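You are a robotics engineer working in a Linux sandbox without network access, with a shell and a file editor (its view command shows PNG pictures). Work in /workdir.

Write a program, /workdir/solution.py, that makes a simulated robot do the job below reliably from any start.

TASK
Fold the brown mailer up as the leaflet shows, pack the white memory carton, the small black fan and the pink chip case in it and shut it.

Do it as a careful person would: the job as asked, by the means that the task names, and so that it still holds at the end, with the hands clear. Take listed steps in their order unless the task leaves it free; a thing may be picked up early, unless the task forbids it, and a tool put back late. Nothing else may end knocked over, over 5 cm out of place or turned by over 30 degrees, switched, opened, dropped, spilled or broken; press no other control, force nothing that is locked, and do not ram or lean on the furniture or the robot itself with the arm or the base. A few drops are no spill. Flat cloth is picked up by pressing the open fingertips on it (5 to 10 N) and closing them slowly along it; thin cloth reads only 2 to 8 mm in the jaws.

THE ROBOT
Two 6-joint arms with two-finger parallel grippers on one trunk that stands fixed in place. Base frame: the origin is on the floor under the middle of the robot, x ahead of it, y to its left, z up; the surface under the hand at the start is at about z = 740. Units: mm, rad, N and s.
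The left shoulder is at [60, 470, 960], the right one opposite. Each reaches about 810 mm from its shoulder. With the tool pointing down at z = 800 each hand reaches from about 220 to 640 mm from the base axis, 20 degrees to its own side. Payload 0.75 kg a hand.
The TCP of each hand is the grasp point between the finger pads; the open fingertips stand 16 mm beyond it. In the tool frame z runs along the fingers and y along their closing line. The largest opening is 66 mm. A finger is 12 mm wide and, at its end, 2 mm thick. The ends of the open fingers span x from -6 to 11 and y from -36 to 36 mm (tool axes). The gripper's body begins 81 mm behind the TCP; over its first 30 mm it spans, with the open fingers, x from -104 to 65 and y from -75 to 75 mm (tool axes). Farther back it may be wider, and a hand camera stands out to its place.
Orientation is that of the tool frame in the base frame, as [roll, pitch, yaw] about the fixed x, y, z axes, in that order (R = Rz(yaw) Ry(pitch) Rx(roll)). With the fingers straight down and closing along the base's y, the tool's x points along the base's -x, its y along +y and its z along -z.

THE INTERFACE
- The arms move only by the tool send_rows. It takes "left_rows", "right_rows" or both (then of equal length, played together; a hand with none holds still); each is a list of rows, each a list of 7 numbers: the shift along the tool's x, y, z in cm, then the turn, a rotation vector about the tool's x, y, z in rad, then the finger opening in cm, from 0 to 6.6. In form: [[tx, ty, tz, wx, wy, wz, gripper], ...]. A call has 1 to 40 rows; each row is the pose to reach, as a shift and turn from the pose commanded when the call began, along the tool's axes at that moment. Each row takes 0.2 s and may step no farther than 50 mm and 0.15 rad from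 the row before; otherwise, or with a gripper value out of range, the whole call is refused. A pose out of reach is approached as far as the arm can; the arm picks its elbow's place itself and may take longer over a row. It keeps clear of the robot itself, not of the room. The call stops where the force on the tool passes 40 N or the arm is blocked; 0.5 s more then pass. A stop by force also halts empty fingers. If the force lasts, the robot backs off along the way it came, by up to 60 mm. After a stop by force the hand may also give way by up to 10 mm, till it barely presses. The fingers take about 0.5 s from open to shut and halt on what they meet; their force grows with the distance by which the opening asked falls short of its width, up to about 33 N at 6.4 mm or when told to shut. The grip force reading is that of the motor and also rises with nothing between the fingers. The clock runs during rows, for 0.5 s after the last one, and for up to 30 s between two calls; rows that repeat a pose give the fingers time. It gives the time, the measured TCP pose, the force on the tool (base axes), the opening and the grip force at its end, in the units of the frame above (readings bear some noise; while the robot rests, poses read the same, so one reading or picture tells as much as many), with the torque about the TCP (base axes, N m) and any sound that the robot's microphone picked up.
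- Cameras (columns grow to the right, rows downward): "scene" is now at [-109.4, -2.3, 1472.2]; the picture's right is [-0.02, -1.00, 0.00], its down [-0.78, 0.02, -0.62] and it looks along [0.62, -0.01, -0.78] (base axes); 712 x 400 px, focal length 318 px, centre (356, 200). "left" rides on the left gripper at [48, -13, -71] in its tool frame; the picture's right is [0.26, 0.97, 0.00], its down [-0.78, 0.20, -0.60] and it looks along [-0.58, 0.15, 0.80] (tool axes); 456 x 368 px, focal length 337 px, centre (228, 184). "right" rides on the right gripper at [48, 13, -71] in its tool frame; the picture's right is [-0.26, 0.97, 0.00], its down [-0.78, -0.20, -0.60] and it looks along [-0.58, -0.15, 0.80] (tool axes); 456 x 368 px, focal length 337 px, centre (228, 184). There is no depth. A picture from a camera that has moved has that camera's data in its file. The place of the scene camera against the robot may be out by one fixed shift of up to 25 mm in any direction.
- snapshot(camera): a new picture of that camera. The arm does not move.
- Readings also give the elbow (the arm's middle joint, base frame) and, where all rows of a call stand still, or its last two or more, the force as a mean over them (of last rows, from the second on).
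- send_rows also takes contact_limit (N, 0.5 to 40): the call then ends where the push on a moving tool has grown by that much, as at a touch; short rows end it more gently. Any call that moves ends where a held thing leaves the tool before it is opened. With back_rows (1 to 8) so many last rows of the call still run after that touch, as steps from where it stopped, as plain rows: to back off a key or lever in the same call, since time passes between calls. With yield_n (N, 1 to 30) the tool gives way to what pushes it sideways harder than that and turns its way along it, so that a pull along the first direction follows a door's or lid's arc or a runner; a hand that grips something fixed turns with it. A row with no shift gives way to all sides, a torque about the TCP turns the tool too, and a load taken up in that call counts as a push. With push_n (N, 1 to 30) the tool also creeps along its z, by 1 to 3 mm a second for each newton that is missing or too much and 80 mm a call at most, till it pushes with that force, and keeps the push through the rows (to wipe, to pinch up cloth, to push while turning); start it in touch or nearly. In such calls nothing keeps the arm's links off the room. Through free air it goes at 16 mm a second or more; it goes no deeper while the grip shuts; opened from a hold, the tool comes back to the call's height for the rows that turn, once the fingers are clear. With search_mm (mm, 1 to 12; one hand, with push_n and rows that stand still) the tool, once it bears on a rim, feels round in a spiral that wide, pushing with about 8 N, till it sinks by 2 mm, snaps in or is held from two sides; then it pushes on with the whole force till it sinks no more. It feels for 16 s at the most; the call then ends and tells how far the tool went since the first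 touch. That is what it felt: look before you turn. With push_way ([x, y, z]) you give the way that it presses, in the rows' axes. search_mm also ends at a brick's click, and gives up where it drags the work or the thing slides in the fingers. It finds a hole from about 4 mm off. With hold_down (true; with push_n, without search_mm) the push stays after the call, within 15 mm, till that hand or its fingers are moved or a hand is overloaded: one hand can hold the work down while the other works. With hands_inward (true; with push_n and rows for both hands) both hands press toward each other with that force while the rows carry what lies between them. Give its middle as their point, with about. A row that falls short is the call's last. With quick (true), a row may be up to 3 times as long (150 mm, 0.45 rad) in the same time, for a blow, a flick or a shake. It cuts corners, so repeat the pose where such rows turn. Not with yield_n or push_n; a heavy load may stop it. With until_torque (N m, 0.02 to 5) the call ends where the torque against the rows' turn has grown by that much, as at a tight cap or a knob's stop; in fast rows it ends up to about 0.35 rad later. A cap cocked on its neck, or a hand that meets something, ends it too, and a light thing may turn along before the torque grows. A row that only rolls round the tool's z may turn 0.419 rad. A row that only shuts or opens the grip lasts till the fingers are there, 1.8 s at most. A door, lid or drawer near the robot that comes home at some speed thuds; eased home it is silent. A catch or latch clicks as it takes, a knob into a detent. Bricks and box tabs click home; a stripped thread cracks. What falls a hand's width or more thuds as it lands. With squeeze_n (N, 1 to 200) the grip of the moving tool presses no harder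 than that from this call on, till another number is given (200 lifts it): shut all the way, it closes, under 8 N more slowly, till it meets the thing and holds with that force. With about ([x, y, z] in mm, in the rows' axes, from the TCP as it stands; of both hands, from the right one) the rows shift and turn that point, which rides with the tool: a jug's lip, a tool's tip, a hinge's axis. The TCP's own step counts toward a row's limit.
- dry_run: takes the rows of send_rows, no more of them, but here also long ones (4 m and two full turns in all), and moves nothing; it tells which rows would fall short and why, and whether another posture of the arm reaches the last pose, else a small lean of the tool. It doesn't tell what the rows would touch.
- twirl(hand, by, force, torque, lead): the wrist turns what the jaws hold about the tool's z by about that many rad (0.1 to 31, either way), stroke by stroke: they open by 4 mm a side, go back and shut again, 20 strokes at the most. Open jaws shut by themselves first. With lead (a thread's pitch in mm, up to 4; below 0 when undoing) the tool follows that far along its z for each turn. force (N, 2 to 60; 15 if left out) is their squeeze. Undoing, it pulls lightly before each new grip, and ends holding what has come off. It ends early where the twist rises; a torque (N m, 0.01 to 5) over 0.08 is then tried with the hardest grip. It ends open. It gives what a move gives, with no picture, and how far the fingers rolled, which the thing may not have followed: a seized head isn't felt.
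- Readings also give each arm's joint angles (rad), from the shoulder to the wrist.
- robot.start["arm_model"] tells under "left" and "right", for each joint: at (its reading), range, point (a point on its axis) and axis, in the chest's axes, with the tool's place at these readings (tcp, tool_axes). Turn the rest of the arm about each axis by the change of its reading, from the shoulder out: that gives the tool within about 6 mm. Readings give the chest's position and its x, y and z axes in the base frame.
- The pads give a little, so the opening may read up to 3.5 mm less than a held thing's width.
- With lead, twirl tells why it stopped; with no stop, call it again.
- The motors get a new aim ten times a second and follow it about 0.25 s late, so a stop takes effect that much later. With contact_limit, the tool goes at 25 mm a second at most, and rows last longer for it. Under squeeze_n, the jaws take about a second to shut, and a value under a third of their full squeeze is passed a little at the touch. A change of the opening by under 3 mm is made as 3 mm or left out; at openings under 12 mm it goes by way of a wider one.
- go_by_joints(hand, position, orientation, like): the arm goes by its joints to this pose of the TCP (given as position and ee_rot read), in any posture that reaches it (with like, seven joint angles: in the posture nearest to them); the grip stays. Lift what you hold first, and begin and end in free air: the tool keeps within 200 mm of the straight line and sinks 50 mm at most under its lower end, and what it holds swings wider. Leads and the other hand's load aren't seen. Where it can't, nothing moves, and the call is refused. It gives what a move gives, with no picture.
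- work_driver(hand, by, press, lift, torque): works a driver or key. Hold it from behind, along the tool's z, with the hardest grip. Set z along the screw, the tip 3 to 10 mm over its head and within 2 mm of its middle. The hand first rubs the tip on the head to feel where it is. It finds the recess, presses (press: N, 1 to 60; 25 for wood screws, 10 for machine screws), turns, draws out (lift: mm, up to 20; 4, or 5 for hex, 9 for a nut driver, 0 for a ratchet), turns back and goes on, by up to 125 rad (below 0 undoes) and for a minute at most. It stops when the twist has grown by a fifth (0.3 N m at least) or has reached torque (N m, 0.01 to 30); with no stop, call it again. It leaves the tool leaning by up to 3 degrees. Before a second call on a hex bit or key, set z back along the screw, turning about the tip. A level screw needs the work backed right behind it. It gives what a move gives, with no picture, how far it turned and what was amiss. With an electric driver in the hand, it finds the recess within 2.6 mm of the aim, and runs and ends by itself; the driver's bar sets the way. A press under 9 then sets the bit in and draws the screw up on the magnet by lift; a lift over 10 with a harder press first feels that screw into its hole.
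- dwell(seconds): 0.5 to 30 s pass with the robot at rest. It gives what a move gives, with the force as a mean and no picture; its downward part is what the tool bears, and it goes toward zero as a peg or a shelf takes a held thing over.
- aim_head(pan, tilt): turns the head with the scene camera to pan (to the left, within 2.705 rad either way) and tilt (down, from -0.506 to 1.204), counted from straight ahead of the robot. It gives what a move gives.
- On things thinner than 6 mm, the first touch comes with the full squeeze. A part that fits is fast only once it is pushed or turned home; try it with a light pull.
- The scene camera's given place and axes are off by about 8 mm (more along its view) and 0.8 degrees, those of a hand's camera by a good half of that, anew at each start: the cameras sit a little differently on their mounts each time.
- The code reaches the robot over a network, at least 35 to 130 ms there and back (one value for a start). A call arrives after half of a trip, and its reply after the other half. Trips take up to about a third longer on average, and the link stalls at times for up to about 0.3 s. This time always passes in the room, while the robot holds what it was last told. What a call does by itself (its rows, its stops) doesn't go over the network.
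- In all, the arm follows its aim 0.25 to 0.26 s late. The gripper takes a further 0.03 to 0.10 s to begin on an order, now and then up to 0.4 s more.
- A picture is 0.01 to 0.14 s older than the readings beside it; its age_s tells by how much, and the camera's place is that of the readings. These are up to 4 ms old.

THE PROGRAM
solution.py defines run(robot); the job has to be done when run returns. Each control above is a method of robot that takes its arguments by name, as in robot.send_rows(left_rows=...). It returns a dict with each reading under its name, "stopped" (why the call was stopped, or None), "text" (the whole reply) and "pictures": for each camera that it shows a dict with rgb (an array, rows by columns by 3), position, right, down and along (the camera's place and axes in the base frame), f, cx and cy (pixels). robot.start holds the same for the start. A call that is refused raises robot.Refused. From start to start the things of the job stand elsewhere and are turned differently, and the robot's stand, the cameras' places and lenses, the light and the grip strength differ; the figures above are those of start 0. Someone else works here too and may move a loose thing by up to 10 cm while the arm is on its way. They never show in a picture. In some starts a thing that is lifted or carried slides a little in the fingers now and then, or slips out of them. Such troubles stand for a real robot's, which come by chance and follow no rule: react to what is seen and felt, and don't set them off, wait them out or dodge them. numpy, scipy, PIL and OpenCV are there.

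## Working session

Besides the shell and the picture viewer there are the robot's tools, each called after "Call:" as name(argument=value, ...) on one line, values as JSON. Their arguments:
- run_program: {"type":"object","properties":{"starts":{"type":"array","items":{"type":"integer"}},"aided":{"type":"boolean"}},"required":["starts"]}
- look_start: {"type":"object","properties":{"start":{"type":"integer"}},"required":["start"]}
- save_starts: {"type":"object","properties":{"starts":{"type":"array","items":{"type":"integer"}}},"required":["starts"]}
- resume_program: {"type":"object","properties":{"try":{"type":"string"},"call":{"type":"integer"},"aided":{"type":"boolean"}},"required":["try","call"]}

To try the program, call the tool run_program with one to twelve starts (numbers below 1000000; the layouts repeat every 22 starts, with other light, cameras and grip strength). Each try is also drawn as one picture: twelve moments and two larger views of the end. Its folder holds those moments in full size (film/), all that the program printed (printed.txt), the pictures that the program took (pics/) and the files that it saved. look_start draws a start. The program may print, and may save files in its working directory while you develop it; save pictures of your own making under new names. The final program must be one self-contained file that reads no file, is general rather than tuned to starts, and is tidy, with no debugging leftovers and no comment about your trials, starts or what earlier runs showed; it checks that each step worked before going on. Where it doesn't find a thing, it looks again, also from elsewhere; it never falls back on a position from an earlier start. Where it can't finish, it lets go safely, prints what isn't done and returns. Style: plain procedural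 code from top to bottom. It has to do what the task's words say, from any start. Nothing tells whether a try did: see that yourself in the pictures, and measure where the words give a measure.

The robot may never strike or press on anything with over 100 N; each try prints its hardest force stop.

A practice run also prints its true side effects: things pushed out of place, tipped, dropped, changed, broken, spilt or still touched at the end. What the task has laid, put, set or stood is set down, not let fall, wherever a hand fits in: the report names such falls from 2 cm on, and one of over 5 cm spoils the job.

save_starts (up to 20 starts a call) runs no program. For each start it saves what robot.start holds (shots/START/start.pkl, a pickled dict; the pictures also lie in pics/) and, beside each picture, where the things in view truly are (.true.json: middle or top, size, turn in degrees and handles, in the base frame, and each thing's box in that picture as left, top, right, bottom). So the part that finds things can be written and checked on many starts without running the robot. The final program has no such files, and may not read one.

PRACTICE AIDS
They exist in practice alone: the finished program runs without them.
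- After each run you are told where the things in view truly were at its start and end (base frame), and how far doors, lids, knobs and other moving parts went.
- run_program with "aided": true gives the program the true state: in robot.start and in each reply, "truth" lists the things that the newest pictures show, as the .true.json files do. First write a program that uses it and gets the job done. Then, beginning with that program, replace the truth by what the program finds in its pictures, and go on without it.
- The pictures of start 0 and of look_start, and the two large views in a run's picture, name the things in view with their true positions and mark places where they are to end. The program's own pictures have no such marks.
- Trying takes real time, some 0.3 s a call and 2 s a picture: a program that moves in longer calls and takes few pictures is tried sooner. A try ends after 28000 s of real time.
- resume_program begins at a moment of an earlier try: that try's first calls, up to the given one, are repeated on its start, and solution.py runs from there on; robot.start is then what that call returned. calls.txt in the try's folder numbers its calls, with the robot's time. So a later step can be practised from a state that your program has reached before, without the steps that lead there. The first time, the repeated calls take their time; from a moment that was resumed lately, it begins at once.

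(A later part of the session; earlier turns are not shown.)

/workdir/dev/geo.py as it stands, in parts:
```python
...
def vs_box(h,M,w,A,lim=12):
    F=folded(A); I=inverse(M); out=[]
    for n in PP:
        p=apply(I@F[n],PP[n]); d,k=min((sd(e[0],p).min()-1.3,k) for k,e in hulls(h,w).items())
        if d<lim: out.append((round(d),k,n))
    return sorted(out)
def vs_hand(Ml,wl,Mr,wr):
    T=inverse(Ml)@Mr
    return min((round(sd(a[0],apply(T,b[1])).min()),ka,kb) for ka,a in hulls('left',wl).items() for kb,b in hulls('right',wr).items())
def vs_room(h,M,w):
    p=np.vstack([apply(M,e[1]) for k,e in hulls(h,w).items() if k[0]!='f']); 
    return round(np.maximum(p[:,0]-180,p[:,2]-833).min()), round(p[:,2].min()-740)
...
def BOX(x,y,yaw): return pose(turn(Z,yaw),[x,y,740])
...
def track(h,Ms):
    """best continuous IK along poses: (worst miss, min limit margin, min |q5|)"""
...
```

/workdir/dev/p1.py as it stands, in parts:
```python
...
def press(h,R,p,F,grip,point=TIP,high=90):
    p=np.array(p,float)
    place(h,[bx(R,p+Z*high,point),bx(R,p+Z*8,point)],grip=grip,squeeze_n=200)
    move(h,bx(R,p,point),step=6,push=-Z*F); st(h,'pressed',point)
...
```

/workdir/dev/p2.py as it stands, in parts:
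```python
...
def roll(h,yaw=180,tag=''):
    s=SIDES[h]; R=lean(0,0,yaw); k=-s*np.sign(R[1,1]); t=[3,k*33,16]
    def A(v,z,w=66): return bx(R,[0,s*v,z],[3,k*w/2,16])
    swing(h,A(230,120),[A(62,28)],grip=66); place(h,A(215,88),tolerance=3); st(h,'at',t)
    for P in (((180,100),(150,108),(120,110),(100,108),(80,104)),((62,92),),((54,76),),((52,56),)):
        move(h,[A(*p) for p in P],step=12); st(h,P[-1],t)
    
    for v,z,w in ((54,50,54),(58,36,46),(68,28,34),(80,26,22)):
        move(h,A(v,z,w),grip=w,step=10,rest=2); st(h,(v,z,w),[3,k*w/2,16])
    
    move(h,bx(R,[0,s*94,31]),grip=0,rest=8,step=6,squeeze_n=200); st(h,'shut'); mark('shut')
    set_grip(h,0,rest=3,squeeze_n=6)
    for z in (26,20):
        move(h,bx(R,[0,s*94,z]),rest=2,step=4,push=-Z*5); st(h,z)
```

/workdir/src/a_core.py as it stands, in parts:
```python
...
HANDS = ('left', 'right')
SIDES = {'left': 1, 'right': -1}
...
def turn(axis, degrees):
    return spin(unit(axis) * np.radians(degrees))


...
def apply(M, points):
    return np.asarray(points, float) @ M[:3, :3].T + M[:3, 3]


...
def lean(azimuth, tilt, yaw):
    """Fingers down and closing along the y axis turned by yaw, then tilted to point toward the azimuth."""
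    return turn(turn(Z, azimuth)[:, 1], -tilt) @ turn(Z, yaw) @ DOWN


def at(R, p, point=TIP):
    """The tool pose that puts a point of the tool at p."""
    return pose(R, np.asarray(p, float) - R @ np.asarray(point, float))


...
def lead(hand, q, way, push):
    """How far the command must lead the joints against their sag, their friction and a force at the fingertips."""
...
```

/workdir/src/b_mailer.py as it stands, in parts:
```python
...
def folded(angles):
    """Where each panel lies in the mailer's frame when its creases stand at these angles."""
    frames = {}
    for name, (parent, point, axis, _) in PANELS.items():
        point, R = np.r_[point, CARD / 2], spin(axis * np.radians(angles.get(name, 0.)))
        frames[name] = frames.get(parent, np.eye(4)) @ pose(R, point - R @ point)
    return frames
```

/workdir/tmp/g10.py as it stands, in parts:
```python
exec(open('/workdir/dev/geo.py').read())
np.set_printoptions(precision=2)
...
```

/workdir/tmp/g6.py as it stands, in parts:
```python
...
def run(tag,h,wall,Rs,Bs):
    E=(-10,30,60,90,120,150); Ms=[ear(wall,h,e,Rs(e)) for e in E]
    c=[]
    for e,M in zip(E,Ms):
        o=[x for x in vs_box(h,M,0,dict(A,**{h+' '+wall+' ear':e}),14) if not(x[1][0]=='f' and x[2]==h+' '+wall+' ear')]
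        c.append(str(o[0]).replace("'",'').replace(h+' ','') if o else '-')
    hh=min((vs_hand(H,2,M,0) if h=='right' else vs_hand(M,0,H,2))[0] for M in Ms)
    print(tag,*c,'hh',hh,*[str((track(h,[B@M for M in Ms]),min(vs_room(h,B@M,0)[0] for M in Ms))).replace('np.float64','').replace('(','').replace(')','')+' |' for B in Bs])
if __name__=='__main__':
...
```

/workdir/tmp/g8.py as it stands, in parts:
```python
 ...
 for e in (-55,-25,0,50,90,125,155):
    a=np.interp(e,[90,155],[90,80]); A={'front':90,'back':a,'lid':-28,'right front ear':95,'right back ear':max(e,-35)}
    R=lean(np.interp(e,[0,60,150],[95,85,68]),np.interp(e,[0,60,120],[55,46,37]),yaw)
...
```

```bash
cd /workdir && ./o | sed -E 's/(riwa|rwato|rowa|rfe|rbe|rlwi): -?[0-9]+,? ?//g'
```

```text
/workdir/runs/058_start6
138 hold r [ -0.9 -95.2  24.3] g 8.1 31.2 F [-1. -0. 13.] {fwa: 86, bwa: 87, l: -11} [0. 0. 1.] 0 0
140 let go l [-60.6  88.2 111.7] g 24.4 0.0 F [ 4. -6. -5.] {fwa: 86, bwa: 88, l: -11} [0. 0. 1.] 0 0
141 carried r [ -1.1 -97.5  24.3] g 8.1 30.8 F [ -6. -12.   6.] {fwa: 86, bwa: 88, l: -11} [-2. -2.  2.] 1 0
147 at l [-80.3 133.3  31. ] g 0.0 22.0 F [-1.  0.  3.] {fwa: 86, bwa: 88, l: -11} [1. 0. 1.] 0 0
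148 135 l [-19.7  76.4  35.8] g 0.0 21.6 F [-5.  4.  4.] {lfe: 121, fwa: 87, bwa: 88, l: -11} [2. 0. 1.] -1 0
149 156 l [-28.1  64.7  34.7] g 0.0 21.8 F [ 5. -0. -3.] {lfe: 157, fwa: 87, bwa: 88, l: -11} [2. 0. 1.] -1 0
150 dwelt l [-29.3  64.3  34.9] g 0.0 21.8 F [ 4. -0. -2.] {lfe: 157, fwa: 87, bwa: 88, l: -11} [1. 0. 1.] 0 0
151 back l [  6.5 155.6  68.8] g 0.0 21.7 F [-1. -1. -5.] {lfe: 93, fwa: 87, bwa: 88, l: -11} [1. 0. 1.] 0 0
151 MARK front
158 at l [121.7 119.4  23.4] g 0.0 21.8 F [-5.  0.  3.] {fwa: 87, bwa: 88, l: -11, lfe: 93} [2. 1. 1.] 0 0
159 50 l [ 37.4 123.7  29.5] g 0.0 21.5 F [ 8.  1. -6.] {lfe: 93, fwa: 87, bwa: 88, l: -11} [1. 1. 2.] 0 0
160 135 l [31.6 67.1 29.1] g 0.0 21.3 F [-5.  4.  4.] {lfe: 93, bwa: 88, fwa: 87, l: -11} [2. 1. 1.] 0 0
161 156 l [43.3 56.9 28.8] g 0.0 21.8 F [-6.  3.  2.] {lfe: 93, bwa: 88, fwa: 87, l: -11} [2. 1. 2.] 0 0
162 dwelt l [44.5 55.7 28.8] g 0.0 21.3 F [-2.  2.  3.] {lfe: 93, bwa: 88, fwa: 87, l: -11} [2. 1. 1.] -1 0
163 back l [ 21.6 186.4  55.9] g 0.0 21.9 F [-1. -1. -6.] {fwa: 87, bwa: 88, lfe: 93, l: -11} [2. 1. 1.] -1 0
163 MARK back
166 tilted r [ -0.4 -98.6  24.4] g 8.1 31.1 F [ 6. 12. -4.] {fwa: 87, bwa: 88, l: -11, lbe: 94} [ 2. -1. 20.] 0 11
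171 under l [ 29.6 207.1  19.8] g 65.9 0.0 F [ 3. -0.  2.] {fwa: 87, lbe: 94, bwa: 88, lfe: 93} [ 2. -1. 21.] -1 11
172 flat r [ -0.2 -98.2  24.1] g 8.1 30.7 F [ -7. -15.  14.] {liwa: 4.7, lwato: 5, lowa: 10, fwa: 87, lbe: 94, bwa: 88, lfe: 93} [ 2. -4.  2.] -1 0
173 97 l [ 32.2  88.9 107.7] g 65.9 0.1 F [-8.  4.  2.] {liwa: 6, lwato: 6, l: -11, lbe: 94, fwa: 87, lowa: 88} [ 3. -3.  1.] -1 0
175 off l [ 24.9 282.1 141.5] g 65.9 0.1 F [ 1. -0. -5.] {fwa: 87, bwa: 88, l: -11, lfe: 93} [ 3. -3.  1.] -1 0
175 MARK raised
181 at l [  1.6 213.9  91.7] g 65.9 0.1 F [-2. -1.  2.] {fwa: 87, bwa: 88, l: -11, lowa: 47} [-0.  0.  1.] 0 0
182 (80, 104) l [  6.3  81.6 109.7] g 65.9 0.0 F [-6.  5. -0.] {lowa: 47, lfe: 93, lbe: 94, fwa: 87} [-0.  1.  1.] 0 0
183 (62, 92) l [ 8.6 62.7 97.8] g 65.9 0.0 F [-2.  3.  2.] {lbe: 94, lfe: 93, lowa: 46, fwa: 87} [-0.  1.  1.] 0 0
184 (54, 76) l [ 8.2 55.8 81.8] g 65.9 0.1 F [-6.  5.  2.] {lbe: 94, lfe: 93, lowa: 46, fwa: 87} [-0.  1.  1.] 0 0
185 (52, 56) l [ 8.9 53.5 63.3] g 65.9 0.0 F [1. 0. 3.] {lbe: 94, lfe: 93, lowa: 46, fwa: 87} [-0.  1.  1.] 0 0
186 (54, 50, 54) l [ 7.8 55.3 56.3] g 54.0 0.1 F [-6.  5.  2.] {lbe: 94, lfe: 93, lowa: 46, fwa: 87} [-0.  1.  1.] 0 0
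187 (58, 36, 46) l [ 8.9 58.6 43.2] g 45.9 0.0 F [ 1. -0.  3.] {lbe: 94, lfe: 93, lowa: 46, bwa: 88} [-0.  1.  1.] 0 0
188 (68, 28, 34) l [ 8.3 67.8 34.7] g 34.0 0.0 F [1. 0. 4.] {lbe: 94, lowa: 46, lfe: 93, bwa: 88} [-0.  1.  1.] 0 0
189 (80, 26, 22) l [ 8.6 80.5 31.7] g 21.8 0.1 F [ 6. -5. -4.] {lowa: 46, lbe: 94, lfe: 93, fwa: 87} [-0.  1.  1.] 0 0
190 shut l [ 6.  93.6 34.7] g 1.9 30.9 F [ 6. -7. -6.] {lowa: 46, lbe: 87, lfe: 93, fwa: 87} [-1.  2.  3.] 1 1
190 MARK shut
192 26 l [ 6.  95.  31.8] g 2.6 8.0 F [-1. -1.  8.] {lowa: 46, lbe: 87, lfe: 93, fwa: 87} [-1.  2.  1.] 1 0
193 20 l [ 6.5 93.4 29.3] g 2.6 5.7 F [-4.  2. 15.] {lowa: 46, lbe: 88, lfe: 94, fwa: 89} [-1.  2.  1.] 1 0
194 MARK locked
195 open l [ 5.4 96.  23. ] g 40.0 0.0 F [ 0. -0.  4.] {lowa: 41, lbe: 89, lfe: 93, fwa: 89} [-1.  2.  1.] 1 0
196 up l [  7.   98.1 103.4] g 40.0 0.0 F [ 1. -0. -5.] {lbe: 89, lfe: 93, lowa: 40, fwa: 89} [-1.  2.  1.] 1 0
198 MARK up
```

```bash
cd /workdir
sed -i 's/place(h,A(215,88),tolerance=3)/place(h,A(215,68),tolerance=3)/; s/(((180,100),(150,108),(120,110),(100,108),(80,104))/(((180,75),(150,92),(120,102),(100,104),(80,101))/' dev/p2.py
cat > dev/p3.py <<'E'
def lidframe(lam,th=88): return folded({'back':th,'lid':lam})['lid']
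def wingpt(side,w,lam,r=68,d=36,off=6):
    return apply(folded({'back':88,'lid':lam,side+' wing':w})[side+' wing'],[121.9+r,SIDES[side]*(87.3+d),1.3-off])
def tuckpose(lam,phi,v,yaw,side=0,d=14,az=90):
    F=folded({'back':88,'lid':lam,'tuck':phi})['tuck']
    return at(turn(Y,90-88-lam-phi)@lean(az,side,yaw),apply(F,[236.1+d,v,1.3]))
def vpose(lam,yaw,w=30,psi=33,d1=29,lift=0,v=0):
    R=turn(Y,90-88-lam+psi)@lean(0,0,yaw); k=np.sign((R.T@turn(Y,90-88-lam+psi)@X)[1])
    return at(R,apply(lidframe(lam),[236.1-d1+lift,v,0]),[3,k*w/2,16])
E
cat > tmp/g9.py <<'E'
exec(open('/workdir/dev/geo.py').read()); exec(open('/workdir/dev/p3.py').read())
A={'front':86,'back':88,'lid':0,**{s+' '+k:90 for s in HANDS for k in ('outer','top','inner','front ear','back ear')}}
def show(tag,h,Ms,As,w=0,other=None):
    print(tag,h,[track(h,[B@M for M in Ms]) for B in BS])
    for M,a in zip(Ms,As): print('  ',vs_room(h,BS[0]@M,w),str(vs_box(h,M,w,{**A,**a},10)).replace("'",''),'' if other is None else (vs_hand(M,w,other,2) if h=='left' else vs_hand(other,2,M,w))[0])
BS=[BOX(345,70,-15),BOX(345,135,-25)]
for h,g in (('right','left'),('left','right')):
    s=SIDES[h]; H=tuckpose(0,0,-s*25,s*90,20,az=s*90)
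    show('pinch',g,[H],[{}],2)
    W=(-20,0,60,110,158)
    show('wing',h,[at(lean(-s*80,70,-s*80),wingpt(h,w,0)) for w in W],[{h+' wing':max(w,0)} for w in W],other=H)
A.update({'left wing':92,'right wing':92})
for BS in ([BOX(345,70,-15),BOX(345,135,-25)],[BOX(400,80,0),BOX(400,135,0)]):
 for h in HANDS:
  for yaw in (90,-90):
    P=((0,0),(-5,30),(-12,70),(-20,112),(5,87),(34,58))
    print('tuck',h,yaw,[track(h,[B@tuckpose(l,p,0,yaw) for l,p in P]) for B in BS],min(vs_room(h,BS[0]@tuckpose(l,p,0,yaw),2)[0] for l,p in P),'V',[track(h,[B@vpose(l,yaw) for l in (18,40,60,77)]) for B in BS],vs_room(h,BS[0]@vpose(77,yaw),30))
show('V','left',[vpose(l,90) for l in (18,60,77)],[{'lid':l,'tuck':115} for l in (18,60,77)],30)
E
python3 tmp/g9.py | sed 's/np.float64//g'
```

```text
pinch left [(0, (0.68), (1.29)), (0, (0.76), (1.33))]
   (183, 243) [(0, f-, tuck), (9, f+, lid)] 
wing right [(0, (0.09), (0.63)), (0, (0.63), (0.52))]
   (90, 101) [(-1, f+, right wing)] 100
   (77, 102) [(-4, f+, right wing)] 104
   (57, 103) [(2, f+, right wing)] 93
   (57, 103) [(3, f+, right wing)] 83
   (70, 102) [(2, f-, right wing), (7, f-, lid)] 75
pinch right [(0, (0.51), (1.22)), (0, (0.22), (1.44))]
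   (177, 243) [(0, f+, tuck), (9, f+, lid)] 
wing left [(0, (0.58), (1.1)), (0, (0.51), (1.31))]
   (206, 101) [(-1, f-, left wing)] 98
   (196, 102) [(-4, f-, left wing)] 104
   (160, 103) [(2, f-, left wing)] 98
   (145, 103) [(3, f+, left wing)] 84
   (154, 102) [(2, f+, left wing), (7, f+, lid)] 75
tuck left 90 [(217, (0.03), (0.69)), (265, (0.03), (0.44))] 20 V [(112, (0.03), (0.63)), (164, (0.03), (0.44))] (10, 97)
tuck left -90 [(0, (0.45), (0.7)), (0, (0.55), (0.46))] 16 V [(0, (0.38), (0.64)), (0, (0.57), (0.45))] (7, 97)
tuck right 90 [(74, (0.03), (1.56)), (212, (0.03), (1.75))] 20 V [(45, (0.03), (1.53)), (116, (0.03), (1.71))] (10, 97)
tuck right -90 [(86, (0.03), (1.52)), (194, (0.03), (1.74))] 16 V [(56, (0.03), (1.49)), (132, (0.03), (1.78))] (7, 97)
tuck left 90 [(186, (0.03), (0.85)), (203, (0.03), (0.77))] 41 V [(98, (0.03), (0.79)), (121, (0.03), (0.71))] (45, 97)
tuck left -90 [(0, (0.3), (0.86)), (0, (0.55), (0.78))] 41 V [(0, (0.25), (0.8)), (0, (0.47), (0.72))] (45, 97)
tuck right 90 [(99, (0.03), (1.22)), (211, (0.03), (1.21))] 41 V [(92, (0.09), (1.17)), (130, (0.1), (1.29))] (45, 97)
tuck right -90 [(124, (0.03), (1.22)), (206, (0.03), (1.22))] 41 V [(93, (0.03), (1.15)), (125, (0.04), (1.29))] (45, 97)
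V left [(98, (0.03), (0.79)), (121, (0.03), (0.71))]
   (200, 198) [(-1, f+, tuck), (0, f-, lid)] 
   (81, 143) [(-1, f+, tuck), (0, f-, lid)] 
   (45, 97) [(-1, f+, tuck), (0, f-, lid), (9, f+, front)] 
```

```bash
cd /workdir && ls && cat src/a_core.py
```

```text
dev
o
pics
runs
shots
solution.py
src
start0
tmp
"""Fold the brown mailer, pack the carton, the fan and the chip case in it, and shut it."""
import cv2
import numpy as np
from scipy.ndimage import map_coordinates
from scipy.optimize import least_squares
from scipy.spatial.transform import Rotation

HANDS = ('left', 'right')
SIDES = {'left': 1, 'right': -1}
TABLE = 740.
X, Y, Z = np.eye(3)
DOWN = np.diag([-1., 1, -1])
TIP = np.array([3., 0, 16])
JOINTS = [0, 1, 3, 4, 5, 6]
STIFFNESS = np.array([125., 260, 230, 42, 60, 17])

ARM = {}
NOW = {}


class GiveUp(Exception):
    """A step cannot be done."""


# ---------------------------------------------------------------- poses

def unit(v):
    return np.asarray(v, float) / np.linalg.norm(v)


def spin(vector):
    return cv2.Rodrigues(np.asarray(vector, float))[0]


def turn(axis, degrees):
    return spin(unit(axis) * np.radians(degrees))


def turn_vector(R):
    return Rotation.from_matrix(R).as_rotvec()


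def pose(R, p):
    M = np.eye(4)
    M[:3, :3], M[:3, 3] = R, p
    return M


def inverse(M):
    return pose(M[:3, :3].T, -M[:3, :3].T @ M[:3, 3])


def apply(M, points):
    return np.asarray(points, float) @ M[:3, :3].T + M[:3, 3]


def squared_up(R):
    U, _, V = np.linalg.svd(R)
    return U @ V


def heading(M):
    return np.degrees(np.arctan2(M[1, 0], M[0, 0]))


def wrapped(degrees):
    return (degrees + 180) % 360 - 180


def lean(azimuth, tilt, yaw):
    """Fingers down and closing along the y axis turned by yaw, then tilted to point toward the azimuth."""
    return turn(turn(Z, azimuth)[:, 1], -tilt) @ turn(Z, yaw) @ DOWN


def at(R, p, point=TIP):
    """The tool pose that puts a point of the tool at p."""
    return pose(R, np.asarray(p, float) - R @ np.asarray(point, float))


# ---------------------------------------------------------------- kinematics

def chain(hand, q):
    arm, A, points, axes = ARM[hand], np.eye(4), [], []
    for point, axis, angle in zip(arm['points'], arm['axes'], q - arm['zero']):
        points.append(A[:3, :3] @ point + A[:3, 3])
        axes.append(A[:3, :3] @ axis)
        R = spin(axis * angle)
        A = A @ pose(R, point - R @ point)
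    return A @ arm['tool'], np.array(points), np.array(axes)


def forward(hand, q):
    return chain(hand, q)[0]


def jacobian(hand, q):
    M, points, axes = chain(hand, q)
    return M, np.vstack([np.cross(axes, M[:3, 3] - points).T, axes.T])


def solve(hand, goal, q, margin=.03):
    """Joint angles near q for a pose, and how far they miss it (mm)."""
    low, high = ARM[hand]['range'].T
    for _ in range(40):
        M, J = jacobian(hand, q)
        J[3:] *= 200
        error = np.r_[goal[:3, 3] - M[:3, 3], 200 * turn_vector(goal[:3, :3] @ M[:3, :3].T)]
        if np.linalg.norm(error) < .03:
            break
        step = np.linalg.solve(J.T @ J + 25 * np.eye(6), J.T @ error)
        q = np.clip(q + step * min(1, .3 / np.abs(step).max()), low + margin, high - margin)
    return q, np.linalg.norm(error)


def joints(hand):
    return ARM[hand]['q'] + ARM[hand]['offset']


def tool(hand):
    return forward(hand, joints(hand))


def aimed(hand):
    return forward(hand, ARM[hand]['aim'])


def tip(hand, point=TIP):
    return apply(tool(hand), point)


# ---------------------------------------------------------------- moving

def take_readings(reply):
    NOW['reply'] = reply
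    for hand in HANDS:
        arm = ARM[hand]
        arm['read'] = pose(Rotation.from_euler('xyz', reply[hand + '_ee_rot']).as_matrix(), reply[hand + '_position'])
        arm['q'] = solve(hand, arm['read'], np.array(reply[hand + '_joint angles'])[JOINTS], -.1)[0]
        arm['width'] = reply[hand + '_gripper_width']


def connect(robot, start):
    NOW.update(robot=robot)
    for hand in HANDS:
        model = start['arm_model'][hand]
        chest = np.array(start['chest position']).round(-1)
        ARM[hand] = dict(
            zero=np.array(model['at'])[JOINTS], range=np.array(model['range'])[JOINTS],
            points=np.array(model['point'])[JOINTS] + chest, axes=[unit(model['axis'][j]) for j in JOINTS],
            tool=pose(squared_up(np.array(model['tool_axes']).T), np.array(model['tcp']) + chest),
            offset=np.zeros(6), bias=np.zeros(6), way=np.zeros(6), grip=66.)
    take_readings(start)
    for arm in ARM.values():
        arm['command'], arm['aim'] = arm['read'], arm['q']


def lead(hand, q, way, push):
    """How far the command must lead the joints against their sag, their friction and a force at the fingertips."""
    sag = np.radians([0, .05 + .8 * q[1], -.1, 0, .1, 0])
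    friction = np.radians([.14, .8 + .5 * q[1], .3, .2, .22, .2])
    M, J = jacobian(hand, q)
    torque = J.T @ np.r_[push, np.cross(M[:3, :3] @ TIP, push)] / 1000
    return friction * way - sag + ARM[hand]['bias'] + torque / STIFFNESS


def between(A, B, share):
    R = A[:3, :3] @ spin(turn_vector(A[:3, :3].T @ B[:3, :3]) * share)
    return at(R, apply(A, TIP) * (1 - share) + apply(B, TIP) * share)


def steps_between(A, B, step):
    far = np.linalg.norm(apply(A, TIP) - apply(B, TIP)) / step
    return int(max(far, np.linalg.norm(turn_vector(A[:3, :3].T @ B[:3, :3])) / min(.135, step / 120))) + 1


def send(commands, **options):
    """Play lists of commanded poses, 40 rows at a time; False if the robot stopped early."""
    for first in range(0, max(map(len, commands.values())), 40):
        rows = {}
        for hand, poses in commands.items():
            back = inverse(ARM[hand]['command'])
            rows[hand + '_rows'] = [
                [*map(float, (back @ M)[:3, 3] / 10), *map(float, turn_vector((back @ M)[:3, :3])),
                 float(ARM[hand]['grip'] / 10)] for M in poses[first:first + 40]]
        reply = NOW['robot'].send_rows(**rows, **options)
        take_readings(reply)
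        lost = bool(reply['stopped']) or 'short' in reply['text']
        for hand, poses in commands.items():
            ARM[hand]['command'] = poses[first:first + 40][-1]
            if lost:
                ARM[hand].update(command=ARM[hand]['read'], aim=joints(hand))
        if lost:
            return False
    return True


def in_small_steps(commands, step=45.):
    """Put rows between commanded poses that lie too far apart for one row."""
    hands = list(commands)
    result = {hand: [] for hand in hands}
    last = {hand: ARM[hand]['command'] for hand in hands}
    for row in zip(*commands.values()):
        count = 1 + int(max(max(np.linalg.norm(M[:3, 3] - last[hand][:3, 3]) / step,
                                np.linalg.norm(turn_vector(M[:3, :3] @ last[hand][:3, :3].T)) / .14)
                            for hand, M in zip(hands, row)))
        for hand, M in zip(hands, row):
            result[hand] += [between(last[hand], M, (i + 1) / count) for i in range(count)]
            last[hand] = M
    return result


def travel(paths, step=25., push=None, rest=1, **options):
    """Lead the true tools of one or both hands through equally many poses, on from their last aims."""
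    poses = {hand: [aimed(hand)] for hand in paths}
    for goals in zip(*paths.values()):
        count = max(steps_between(poses[hand][-1], goal, step) for hand, goal in zip(paths, goals))
        for hand, goal in zip(paths, goals):
            poses[hand] += [between(poses[hand][-1], goal, (i + 1) / count) for i in range(count)]
    commands = {}
    for hand in paths:
        arm, commands[hand] = ARM[hand], []
        q = arm['aim']
        force = np.asarray((push or {}).get(hand, np.zeros(3)), float)
        for goal in poses[hand][1:]:
            last, (q, miss) = q, solve(hand, goal, q)
            if miss > 8:
                raise GiveUp('a place is out of reach of the %s hand' % hand)
            arm['way'] = np.clip(arm['way'] + (q - last) / np.radians(.12), -1, 1)
            commands[hand].append(forward(hand, q - arm['offset'] + lead(hand, q, arm['way'], force)))
        commands[hand] += commands[hand][-1:] * rest
        arm['aim'] = q
    return send(in_small_steps(commands, min(45., 1.6 * step)), **options)


def move(hand, path, grip=None, push=None, **options):
    if grip is not None:
        ARM[hand]['grip'] = grip
    return travel({hand: path if isinstance(path, list) else [path]},
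                  push=None if push is None else {hand: push}, **options)


def place(hand, path, tolerance=1., tries=4, **options):
    """Move through free air and correct until the fingertips are at the last pose."""
    goal = path[-1] if isinstance(path, list) else path
    move(hand, path, **options)
    for _ in range(tries):
        if np.linalg.norm(tip(hand) - apply(goal, TIP)) < tolerance:
            break
        arm = ARM[hand]
        arm['bias'] = np.clip(arm['bias'] + .5 * (arm['aim'] - joints(hand)), -.015, .015)
        arm['aim'] = joints(hand)
        move(hand, goal, rest=0)
    return np.linalg.norm(tip(hand) - apply(goal, TIP))


def posture_for(hand, path):
    """The joint angles at the first pose from which the arm follows the whole path best, and its miss (mm)."""
    low, high = ARM[hand]['range'].T
    found = []
    for roll in (-2.2, -.7, .7, 2.2):
        first = solve(hand, path[0], np.r_[.8, .5, 1.4, 0, 1.2, roll])[0]
        q, miss, room = first, 0, 1
        for goal in path:
            q, error = solve(hand, goal, q)
            miss, room = max(miss, error), min(room, *(q - low), *(high - q))
        found.append((round(miss) - room, miss, first))
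    _, miss, first = min(found, key=lambda entry: entry[0])
    return first, miss


def swing(hand, goal, ahead=(), grip=None, **options):
    """Go by the joints through free air, into the posture that suits the poses ahead."""
    arm = ARM[hand]
    q, miss = posture_for(hand, [goal, *ahead])
    if miss > 8:
        raise GiveUp('a place is out of reach of the %s hand' % hand)
    arm['bias'] = np.zeros(6)
    count = int(np.abs((q - arm['aim']) / [.07, .07, .09, .12, .12, .12]).max()) + 1
    return move(hand, [forward(hand, arm['aim'] + (q - arm['aim']) * (i + 1) / count) for i in range(count)],
                grip, step=40, **options)


def set_grip(hand, width, rest=1, **options):
    ARM[hand]['grip'] = width
    return send({hand: [ARM[hand]['command']] * rest}, **options)
```

```bash
cd /workdir && cat src/b_mailer.py dev/dbg.py dev/p1.py dev/p2.py dev/p3.py; cat dev/mk.py; cat o
```

```text
# ---------------------------------------------------------------- the mailer
# Its frame: origin under the middle of the base, u (x) toward the lid, v (y) to the left.

CARD = 2.6


def mirrored(half):
    return half + [(u, -v) for u, v in half[::-1]]


def mailer_panels():
    """For each panel: its parent, a point and the axis of its crease, and its outline in the flat blank."""
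    panels = {
        'base': (None, (0, 0), X, mirrored([(-59, 98.2), (59, 98.2)])),
        'front': ('base', (-59, 0), Y, mirrored(
            [(-111.5, 3), (-114.5, 7.5), (-122, 10.5), (-122, 95.5), (-59, 95.5)])),
        'back': ('base', (59, 0), -Y, mirrored([(59, 95.5), (121.9, 95.5)])),
        'lid': ('back', (121.9, 0), -Y, mirrored([(121.9, 87.6), (236.1, 87.6)])),
        'tuck': ('lid', (236.1, 0), -Y, mirrored(
            [(236.1, 82.5), (273, 82.5), (283, 79.7), (290.7, 72.3), (293.7, 61.5)]))}
    ear = [(62.3, 95.5), (62.3, 149.8), (104, 149.8), (119, 123), (119, 95.5)]
    sides = {
        'front ear': ('front', 95, [(-u, v) for u, v in ear[::-1]]),
        'back ear': ('back', 95, ear),
        'wing': ('lid', 87.3, [(124.8, 87.6), (129.2, 104.6), (144.8, 122.7), (172.4, 141), (211.3, 141), (229.5, 87.6)]),
        'outer': ('base', 98.25, [(-60.5, 98.2), (-60.5, 161.4), (60.5, 161.4), (60.5, 98.2)]),
        'top': ('outer', 161.4, [(-56.5, 161.4), (-56.5, 168.1), (56.5, 168.1), (56.5, 161.4)]),
        'inner': ('top', 168.1, [(-56.5, 168.1), (-53.2, 229.2), (-42, 229.2), (-40, 231.6), (-22, 231.6), (-20, 229.2),
                                 (20, 229.2), (22, 231.6), (40, 231.6), (42, 229.2), (53.2, 229.2), (56.5, 168.1)])}
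    for side, sign in SIDES.items():
        for name, (parent, v, outline) in sides.items():
            panels[side + ' ' + name] = (parent if parent in panels else side + ' ' + parent, (0, sign * v), sign * X,
                                         [(a, sign * b) for a, b in outline[::sign]])
    return panels


PANELS = mailer_panels()


def folded(angles):
    """Where each panel lies in the mailer's frame when its creases stand at these angles."""
    frames = {}
    for name, (parent, point, axis, _) in PANELS.items():
        point, R = np.r_[point, CARD / 2], spin(axis * np.radians(angles.get(name, 0.)))
        frames[name] = frames.get(parent, np.eye(4)) @ pose(R, point - R @ point)
    return frames

# ======== dev harness
import pickle, copy
np.set_printoptions(precision=1,suppress=True,linewidth=220)
DBG=dict(n=0,S={},log=[],truth=[],A={})
OFF6={'left':np.radians([-0.7,0.02,-0.28,3.23,-0.63,-0.36]),'right':np.radians([-0.23,-0.22,0.06,0.69,0.08,-3.04])}
def say(*a): print(DBG['n'],*a,file=DBG['out'],flush=True)
class Spy:
    def __init__(s,r): s.r=r; s.start=r.start; s.Refused=r.Refused
    def __getattr__(s,k):
        def f(**kw):
            keep(); r=getattr(s.r,k)(**kw); DBG['n']+=1; note(r)
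            if r.get('stopped') or 'short' in r['text']: say('STOP',r.get('stopped'),[l[:200] for l in r['text'].split('\n') if 'short' in l])
            return r
        return f
def note(r):
    if r.get('truth'):
        DBG['truth']=r['truth']; DBG['A']={t['name'][13:]:t['now'] for t in r['truth'] if 'now' in t and t['name'].startswith('brown')}
        for t in r['truth']:
            if t['name']=='brown mailer': DBG['B']=pose(turn(Z,t['yaw']+90),[t['centre'][0],t['centre'][1],740]); DBG['m']=t
def keep():
    DBG['S'][DBG['n']]=pickle.dumps((ARM,{k:v for k,v in NOW.items() if k not in('robot','reply')}))
def mark(name): keep(); DBG['S']['@%d'%DBG['n']]=DBG['S'][DBG['n']]; say('MARK',name)
def st(h,tag='',point=TIP):
    B=NOW.get('box',DBG.get('B')); r=NOW['reply']; m=DBG['m']
    A={''.join(w[0] if w not in('wing','wall','top') else w[:2] for w in k.split()):round(v) if abs(v)>5 else v for k,v in DBG['A'].items() if abs(v)>2.9}
    say(tag,h[0],apply(inverse(B),tip(h,point)),'g',r[h+'_gripper_width'],r[h+'_grasp_force'],'F',(np.array(r[h+'_force'])@B[:3,:3]).round(0),str(A).replace("'",''),apply(inverse(B),m['centre']).round(0),round(wrapped(m['yaw']+90-heading(B))),m['tilt'],*[l for l in r['text'].split('\n') if not l.startswith(('left_','right_','t:','chest','head','left joints','right joints','stops so','stopped in','left hand out','right hand out'))])
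def snap(c='scene'): return NOW['robot'].snapshot(camera=c)['pictures'][c]
def begin(robot):
    DBG['out']=open('out.txt','w'); note(robot.start); robot=Spy(robot)
    if STATE:
        DBG['n']=STATE[0]; a,n=pickle.loads(STATE[1]); ARM.update(a); NOW.update(n); NOW['robot']=robot; NOW['reply']=robot.start
        if 'left_position' in robot.start: take_readings(robot.start)
    else: connect(robot,robot.start)
    return robot
def run(robot):
    robot=begin(robot)
    try: main(robot)
    except GiveUp as e: say('GIVEUP',e); print('GIVEUP',e)
    finally: keep(); pickle.dump(DBG['S'],open('states.pkl','wb'))
def bx(R,p,point=TIP): return NOW['box']@at(R,p,point)
def bv(v): return NOW['box'][:3,:3]@np.asarray(v,float)
def btip(h,point=TIP): return apply(inverse(NOW['box']),tip(h,point))
def sync(): NOW['box']=DBG['B']
def press(h,R,p,F,grip,point=TIP,high=90):
    p=np.array(p,float)
    place(h,[bx(R,p+Z*high,point),bx(R,p+Z*8,point)],grip=grip,squeeze_n=200)
    move(h,bx(R,p,point),step=6,push=-Z*F); st(h,'pressed',point)
def drag(h,x,y,yaw,uv=(0,30)):
    sync(); G=pose(turn(Z,yaw),[x,y,740]); R=lean(0,0,0); p=np.r_[uv,2.6]
    press(h,R,p,15,66,high=50); goal=G@at(R,p)
    F=7*unit(goal[:3,3]-tool(h)[:3,3])-Z*15
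    move(h,goal,step=8,push=F); st(h,'dragged')
    move(h,pose(np.eye(3),Z*60)@tool(h)); sync(); st(h,'up'); say(NOW['box'][:3,3],heading(NOW['box']))
def low_finger(R,w=66): return np.array([3,-np.sign(R[2,1])*w/2,16])
def scoop(h,edge,az,yaw,L,tilt=5,sq=3,gap=2.5,step=8,top=40):
    R=lean(az,tilt,yaw); t=low_finger(R); n=turn(Z,az)[:,0]; e=np.r_[edge,0]-gap*n
    press(h,R,e-Z*.5,2,66,t)
    set_grip(h,0,squeeze_n=sq,rest=3); st(h,'closed',t)
    p=btip(h,t)
    move(h,[bx(R,p+Z*z+n*(z*.15+L-np.sqrt(L*L-z*z)),t) for z in np.arange(8,top+1,8)],step=step+1,push=bv(n*4)); st(h,'raised',t)
    return R,t
def ready(h,d,push=(0,0,0),**o):
    arm=ARM[h]; q=joints(h); dq=np.linalg.solve(jacobian(h,q)[1],np.r_[d,0,0,0])
    arm['way']=np.clip(dq/np.radians(.03),-1,1)
    return send(in_small_steps({h:[forward(h,arm['q']+lead(h,q,arm['way'],np.array(push,float)))]}),**o)
def scoop(h,edge,az,yaw,L,tilt=4,sq=5,top=40,k=1.):
    R=lean(az,tilt,yaw); t=low_finger(R); n=turn(Z,az)[:,0]; e=np.r_[edge,0]-1.5*n
    press(h,R,e,1,66,t,high=60); ready(h,Z)
    set_grip(h,0,squeeze_n=sq,rest=2); st(h,'closed',t)
    p=btip(h,t)
    move(h,[bx(R,p+Z*z+n*(min(z,10)*k+z*z/2/L),t) for z in np.arange(4,top+1,4)],push=bv(n*4)); st(h,'raised',low_finger(R,ARM[h]['width']))
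    return R
def arc(hinge,n,r,a,off=2):
    a=np.radians(a); return np.r_[hinge,1.3]+n*(-r*np.cos(a)-off*np.sin(a))+Z*(r*np.sin(a)-off*np.cos(a))
def offs():
    for h in HANDS: ARM[h]['aim']=ARM[h]['aim']+OFF6[h]-ARM[h]['offset']; ARM[h]['offset']=OFF6[h]
def wait(s): take_readings(NOW['robot'].dwell(seconds=s))
def up(h,d=60,**o): move(h,pose(np.eye(3),Z*d)@aimed(h),**o)
def lidpt(th,lam,r,v):
    a,b=np.radians([th,th+lam]); return np.array([59+63*np.cos(a)+r*np.cos(b),v,1.3+63*np.sin(a)+r*np.sin(b)])
def ramp(h,goal,way,push=(0,0,0),rows=6,**o):
    arm=ARM[h]; q=solve(h,goal,joints(h))[0]; dq=np.linalg.solve(jacobian(h,q)[1],np.r_[way,0,0,0])
    arm['way']=np.clip(dq/np.radians(.03),-1,1); C=forward(h,q-arm['offset']+lead(h,q,arm['way'],np.array(push,float)))
    return send({h:[between(arm['command'],C,(i+1)/rows) for i in range(rows)]},**o)
def carry(h,x,y,yaw,**o):
    G=pose(turn(Z,yaw),[x,y,740]); move(h,G@inverse(NOW['box'])@aimed(h),step=15,**o); NOW['box']=G; st(h,'carried')
def radial(h,p,least=25):
    d=apply(NOW['box'],p)[:2]-ARM[h]['points'][0][:2]
    return np.degrees(np.arctan2(d[1],d[0]))-heading(NOW['box']),np.clip((np.linalg.norm(d)-560)/3.3,least,45)
def earpt(wall,side,e,r=38,off=10,z=32,a=None):
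    s=SIDES[side]; F=folded({wall:a,side+' '+wall+' ear':e})[side+' '+wall+' ear']; k=1 if wall=='back' else -1
    return apply(F,[k*(59+z),s*(95+r),1.3-off])
def about(p,axis,deg):
    R=turn(axis,deg); p=np.array(p,float); return NOW['box']@pose(R,p-R@p)@inverse(NOW['box'])
def pliers(top=105):
    sync(); h='left'; v=55
    def F(a,r,z=2,side=0):
        c,s=turn(Z,a)[:2,0]; return bx(turn(Y,a-90)@lean(-90,side,-90),[-59-r*c,v,1.3+z+r*s])
    R=lean(0,32,-90); c,s=turn(Z,32)[:2,0]; E=np.array([-59-63*c,v,1.3+63*s]); n=np.array([np.cos(np.radians(32)),0,np.sin(np.radians(32))])
    G=lambda d: bx(R,E+n*(4-d*.1)+R[:,2]*d)
    swing(h,G(-70),[G(15),F(120,35)],grip=44); place(h,[G(-15),G(19)],tolerance=2); st(h,'in')
    set_grip(h,0,squeeze_n=200,rest=2); st(h,'shut')
    up(h,24,step=8); st(h,'up'); sync(); r=44
    move(h,[F(a,r) for a in (65,80,95,top)],step=12); st(h,top)
    move(h,[F(90,r)],step=15)
    move(h,[F(90,r,0,s) for s in (10,20,33)],step=15,push=-Z*4); st(h,'turned'); sync()
def raise_side(h,g,pivot,u=25):
    s=SIDES[h]; H=aimed(g); R=lean(-s*112,40,-s*22); t=low_finger(R)
    def P(a,r=112,off=1.3):
        c,n=turn(Z,a)[:2,0]; return bx(R,[u,s*(98.25+r*c+off*n),1.3+r*n-off*c],t)
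    swing(h,bx(R,[u,s*265,80],t),[P(0),P(95)],grip=66)
    move(g,about([0,-s*pivot,0],s*X,np.degrees(64/(229+pivot)))@H,step=10); st(g,'tilted')
    place(h,[bx(R,[u,s*245,22],t),bx(R,[u,s*210,15],t)],tolerance=3); st(h,'under',t)
    move(g,H,step=10,push=-Z*10); st(g,'flat')
    move(h,[P(a,np.interp(a,[7,40,90],[113,110,100])) for a in (14,20,28,36,48,60,75,90,97)],step=12); st(h,97,t)
    wait(3)
    move(h,[P(a,105) for a in (75,55,35)]+[P(35,150),bx(R,[u,s*280,140],t)],step=20); st(h,'off',t)
def roll(h,yaw=180,tag=''):
    s=SIDES[h]; R=lean(0,0,yaw); k=-s*np.sign(R[1,1]); t=[3,k*33,16]
    def A(v,z,w=66): return bx(R,[0,s*v,z],[3,k*w/2,16])
    swing(h,A(230,120),[A(62,28)],grip=66); place(h,A(215,68),tolerance=3); st(h,'at',t)
    for P in (((180,75),(150,92),(120,102),(100,104),(80,101)),((62,92),),((54,76),),((52,56),)):
        move(h,[A(*p) for p in P],step=12); st(h,P[-1],t)
    
    for v,z,w in ((54,50,54),(58,36,46),(68,28,34),(80,26,22)):
        move(h,A(v,z,w),grip=w,step=10,rest=2); st(h,(v,z,w),[3,k*w/2,16])
    
    move(h,bx(R,[0,s*94,31]),grip=0,rest=8,step=6,squeeze_n=200); st(h,'shut'); mark('shut')
    set_grip(h,0,rest=3,squeeze_n=6)
    for z in (26,20):
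        move(h,bx(R,[0,s*94,z]),rest=2,step=4,push=-Z*5); st(h,z)
def lidframe(lam,th=88): return folded({'back':th,'lid':lam})['lid']
def wingpt(side,w,lam,r=68,d=36,off=6):
    return apply(folded({'back':88,'lid':lam,side+' wing':w})[side+' wing'],[121.9+r,SIDES[side]*(87.3+d),1.3-off])
def tuckpose(lam,phi,v,yaw,side=0,d=14,az=90):
    F=folded({'back':88,'lid':lam,'tuck':phi})['tuck']
    return at(turn(Y,90-88-lam-phi)@lean(az,side,yaw),apply(F,[236.1+d,v,1.3]))
def vpose(lam,yaw,w=30,psi=33,d1=29,lift=0,v=0):
    R=turn(Y,90-88-lam+psi)@lean(0,0,yaw); k=np.sign((R.T@turn(Y,90-88-lam+psi)@X)[1])
    return at(R,apply(lidframe(lam),[236.1-d1+lift,v,0]),[3,k*w/2,16])
# mk.py files... [@run:call]: build solution.py (dev), with the state at that call embedded
import sys,pickle,glob,base64,os
S=None; src=''
for a in sys.argv[1:]:
    if a[0]=='@':
        r,n=a[1:].split(':'); L=pickle.load(open(glob.glob(f'/workdir/runs/{r}_*')[0]+'/states.pkl','rb')); S=(int(n),L.get('@'+n,L[int(n)]))
    else: src+=open((glob.glob(f'/workdir/src/{a}*.py')+glob.glob(f'/workdir/dev/{a}.py'))[0]).read()+'\n'
open('/workdir/solution.py','w').write(src+'import base64\nSTATE=pickle.loads(base64.b64decode(%r))\n'%base64.b64encode(pickle.dumps(S)))
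#!/bin/bash
d=$(ls -d /workdir/runs/${1}* | tail -1); echo $d; cut -c1-${W:-260} $d/out.txt
```

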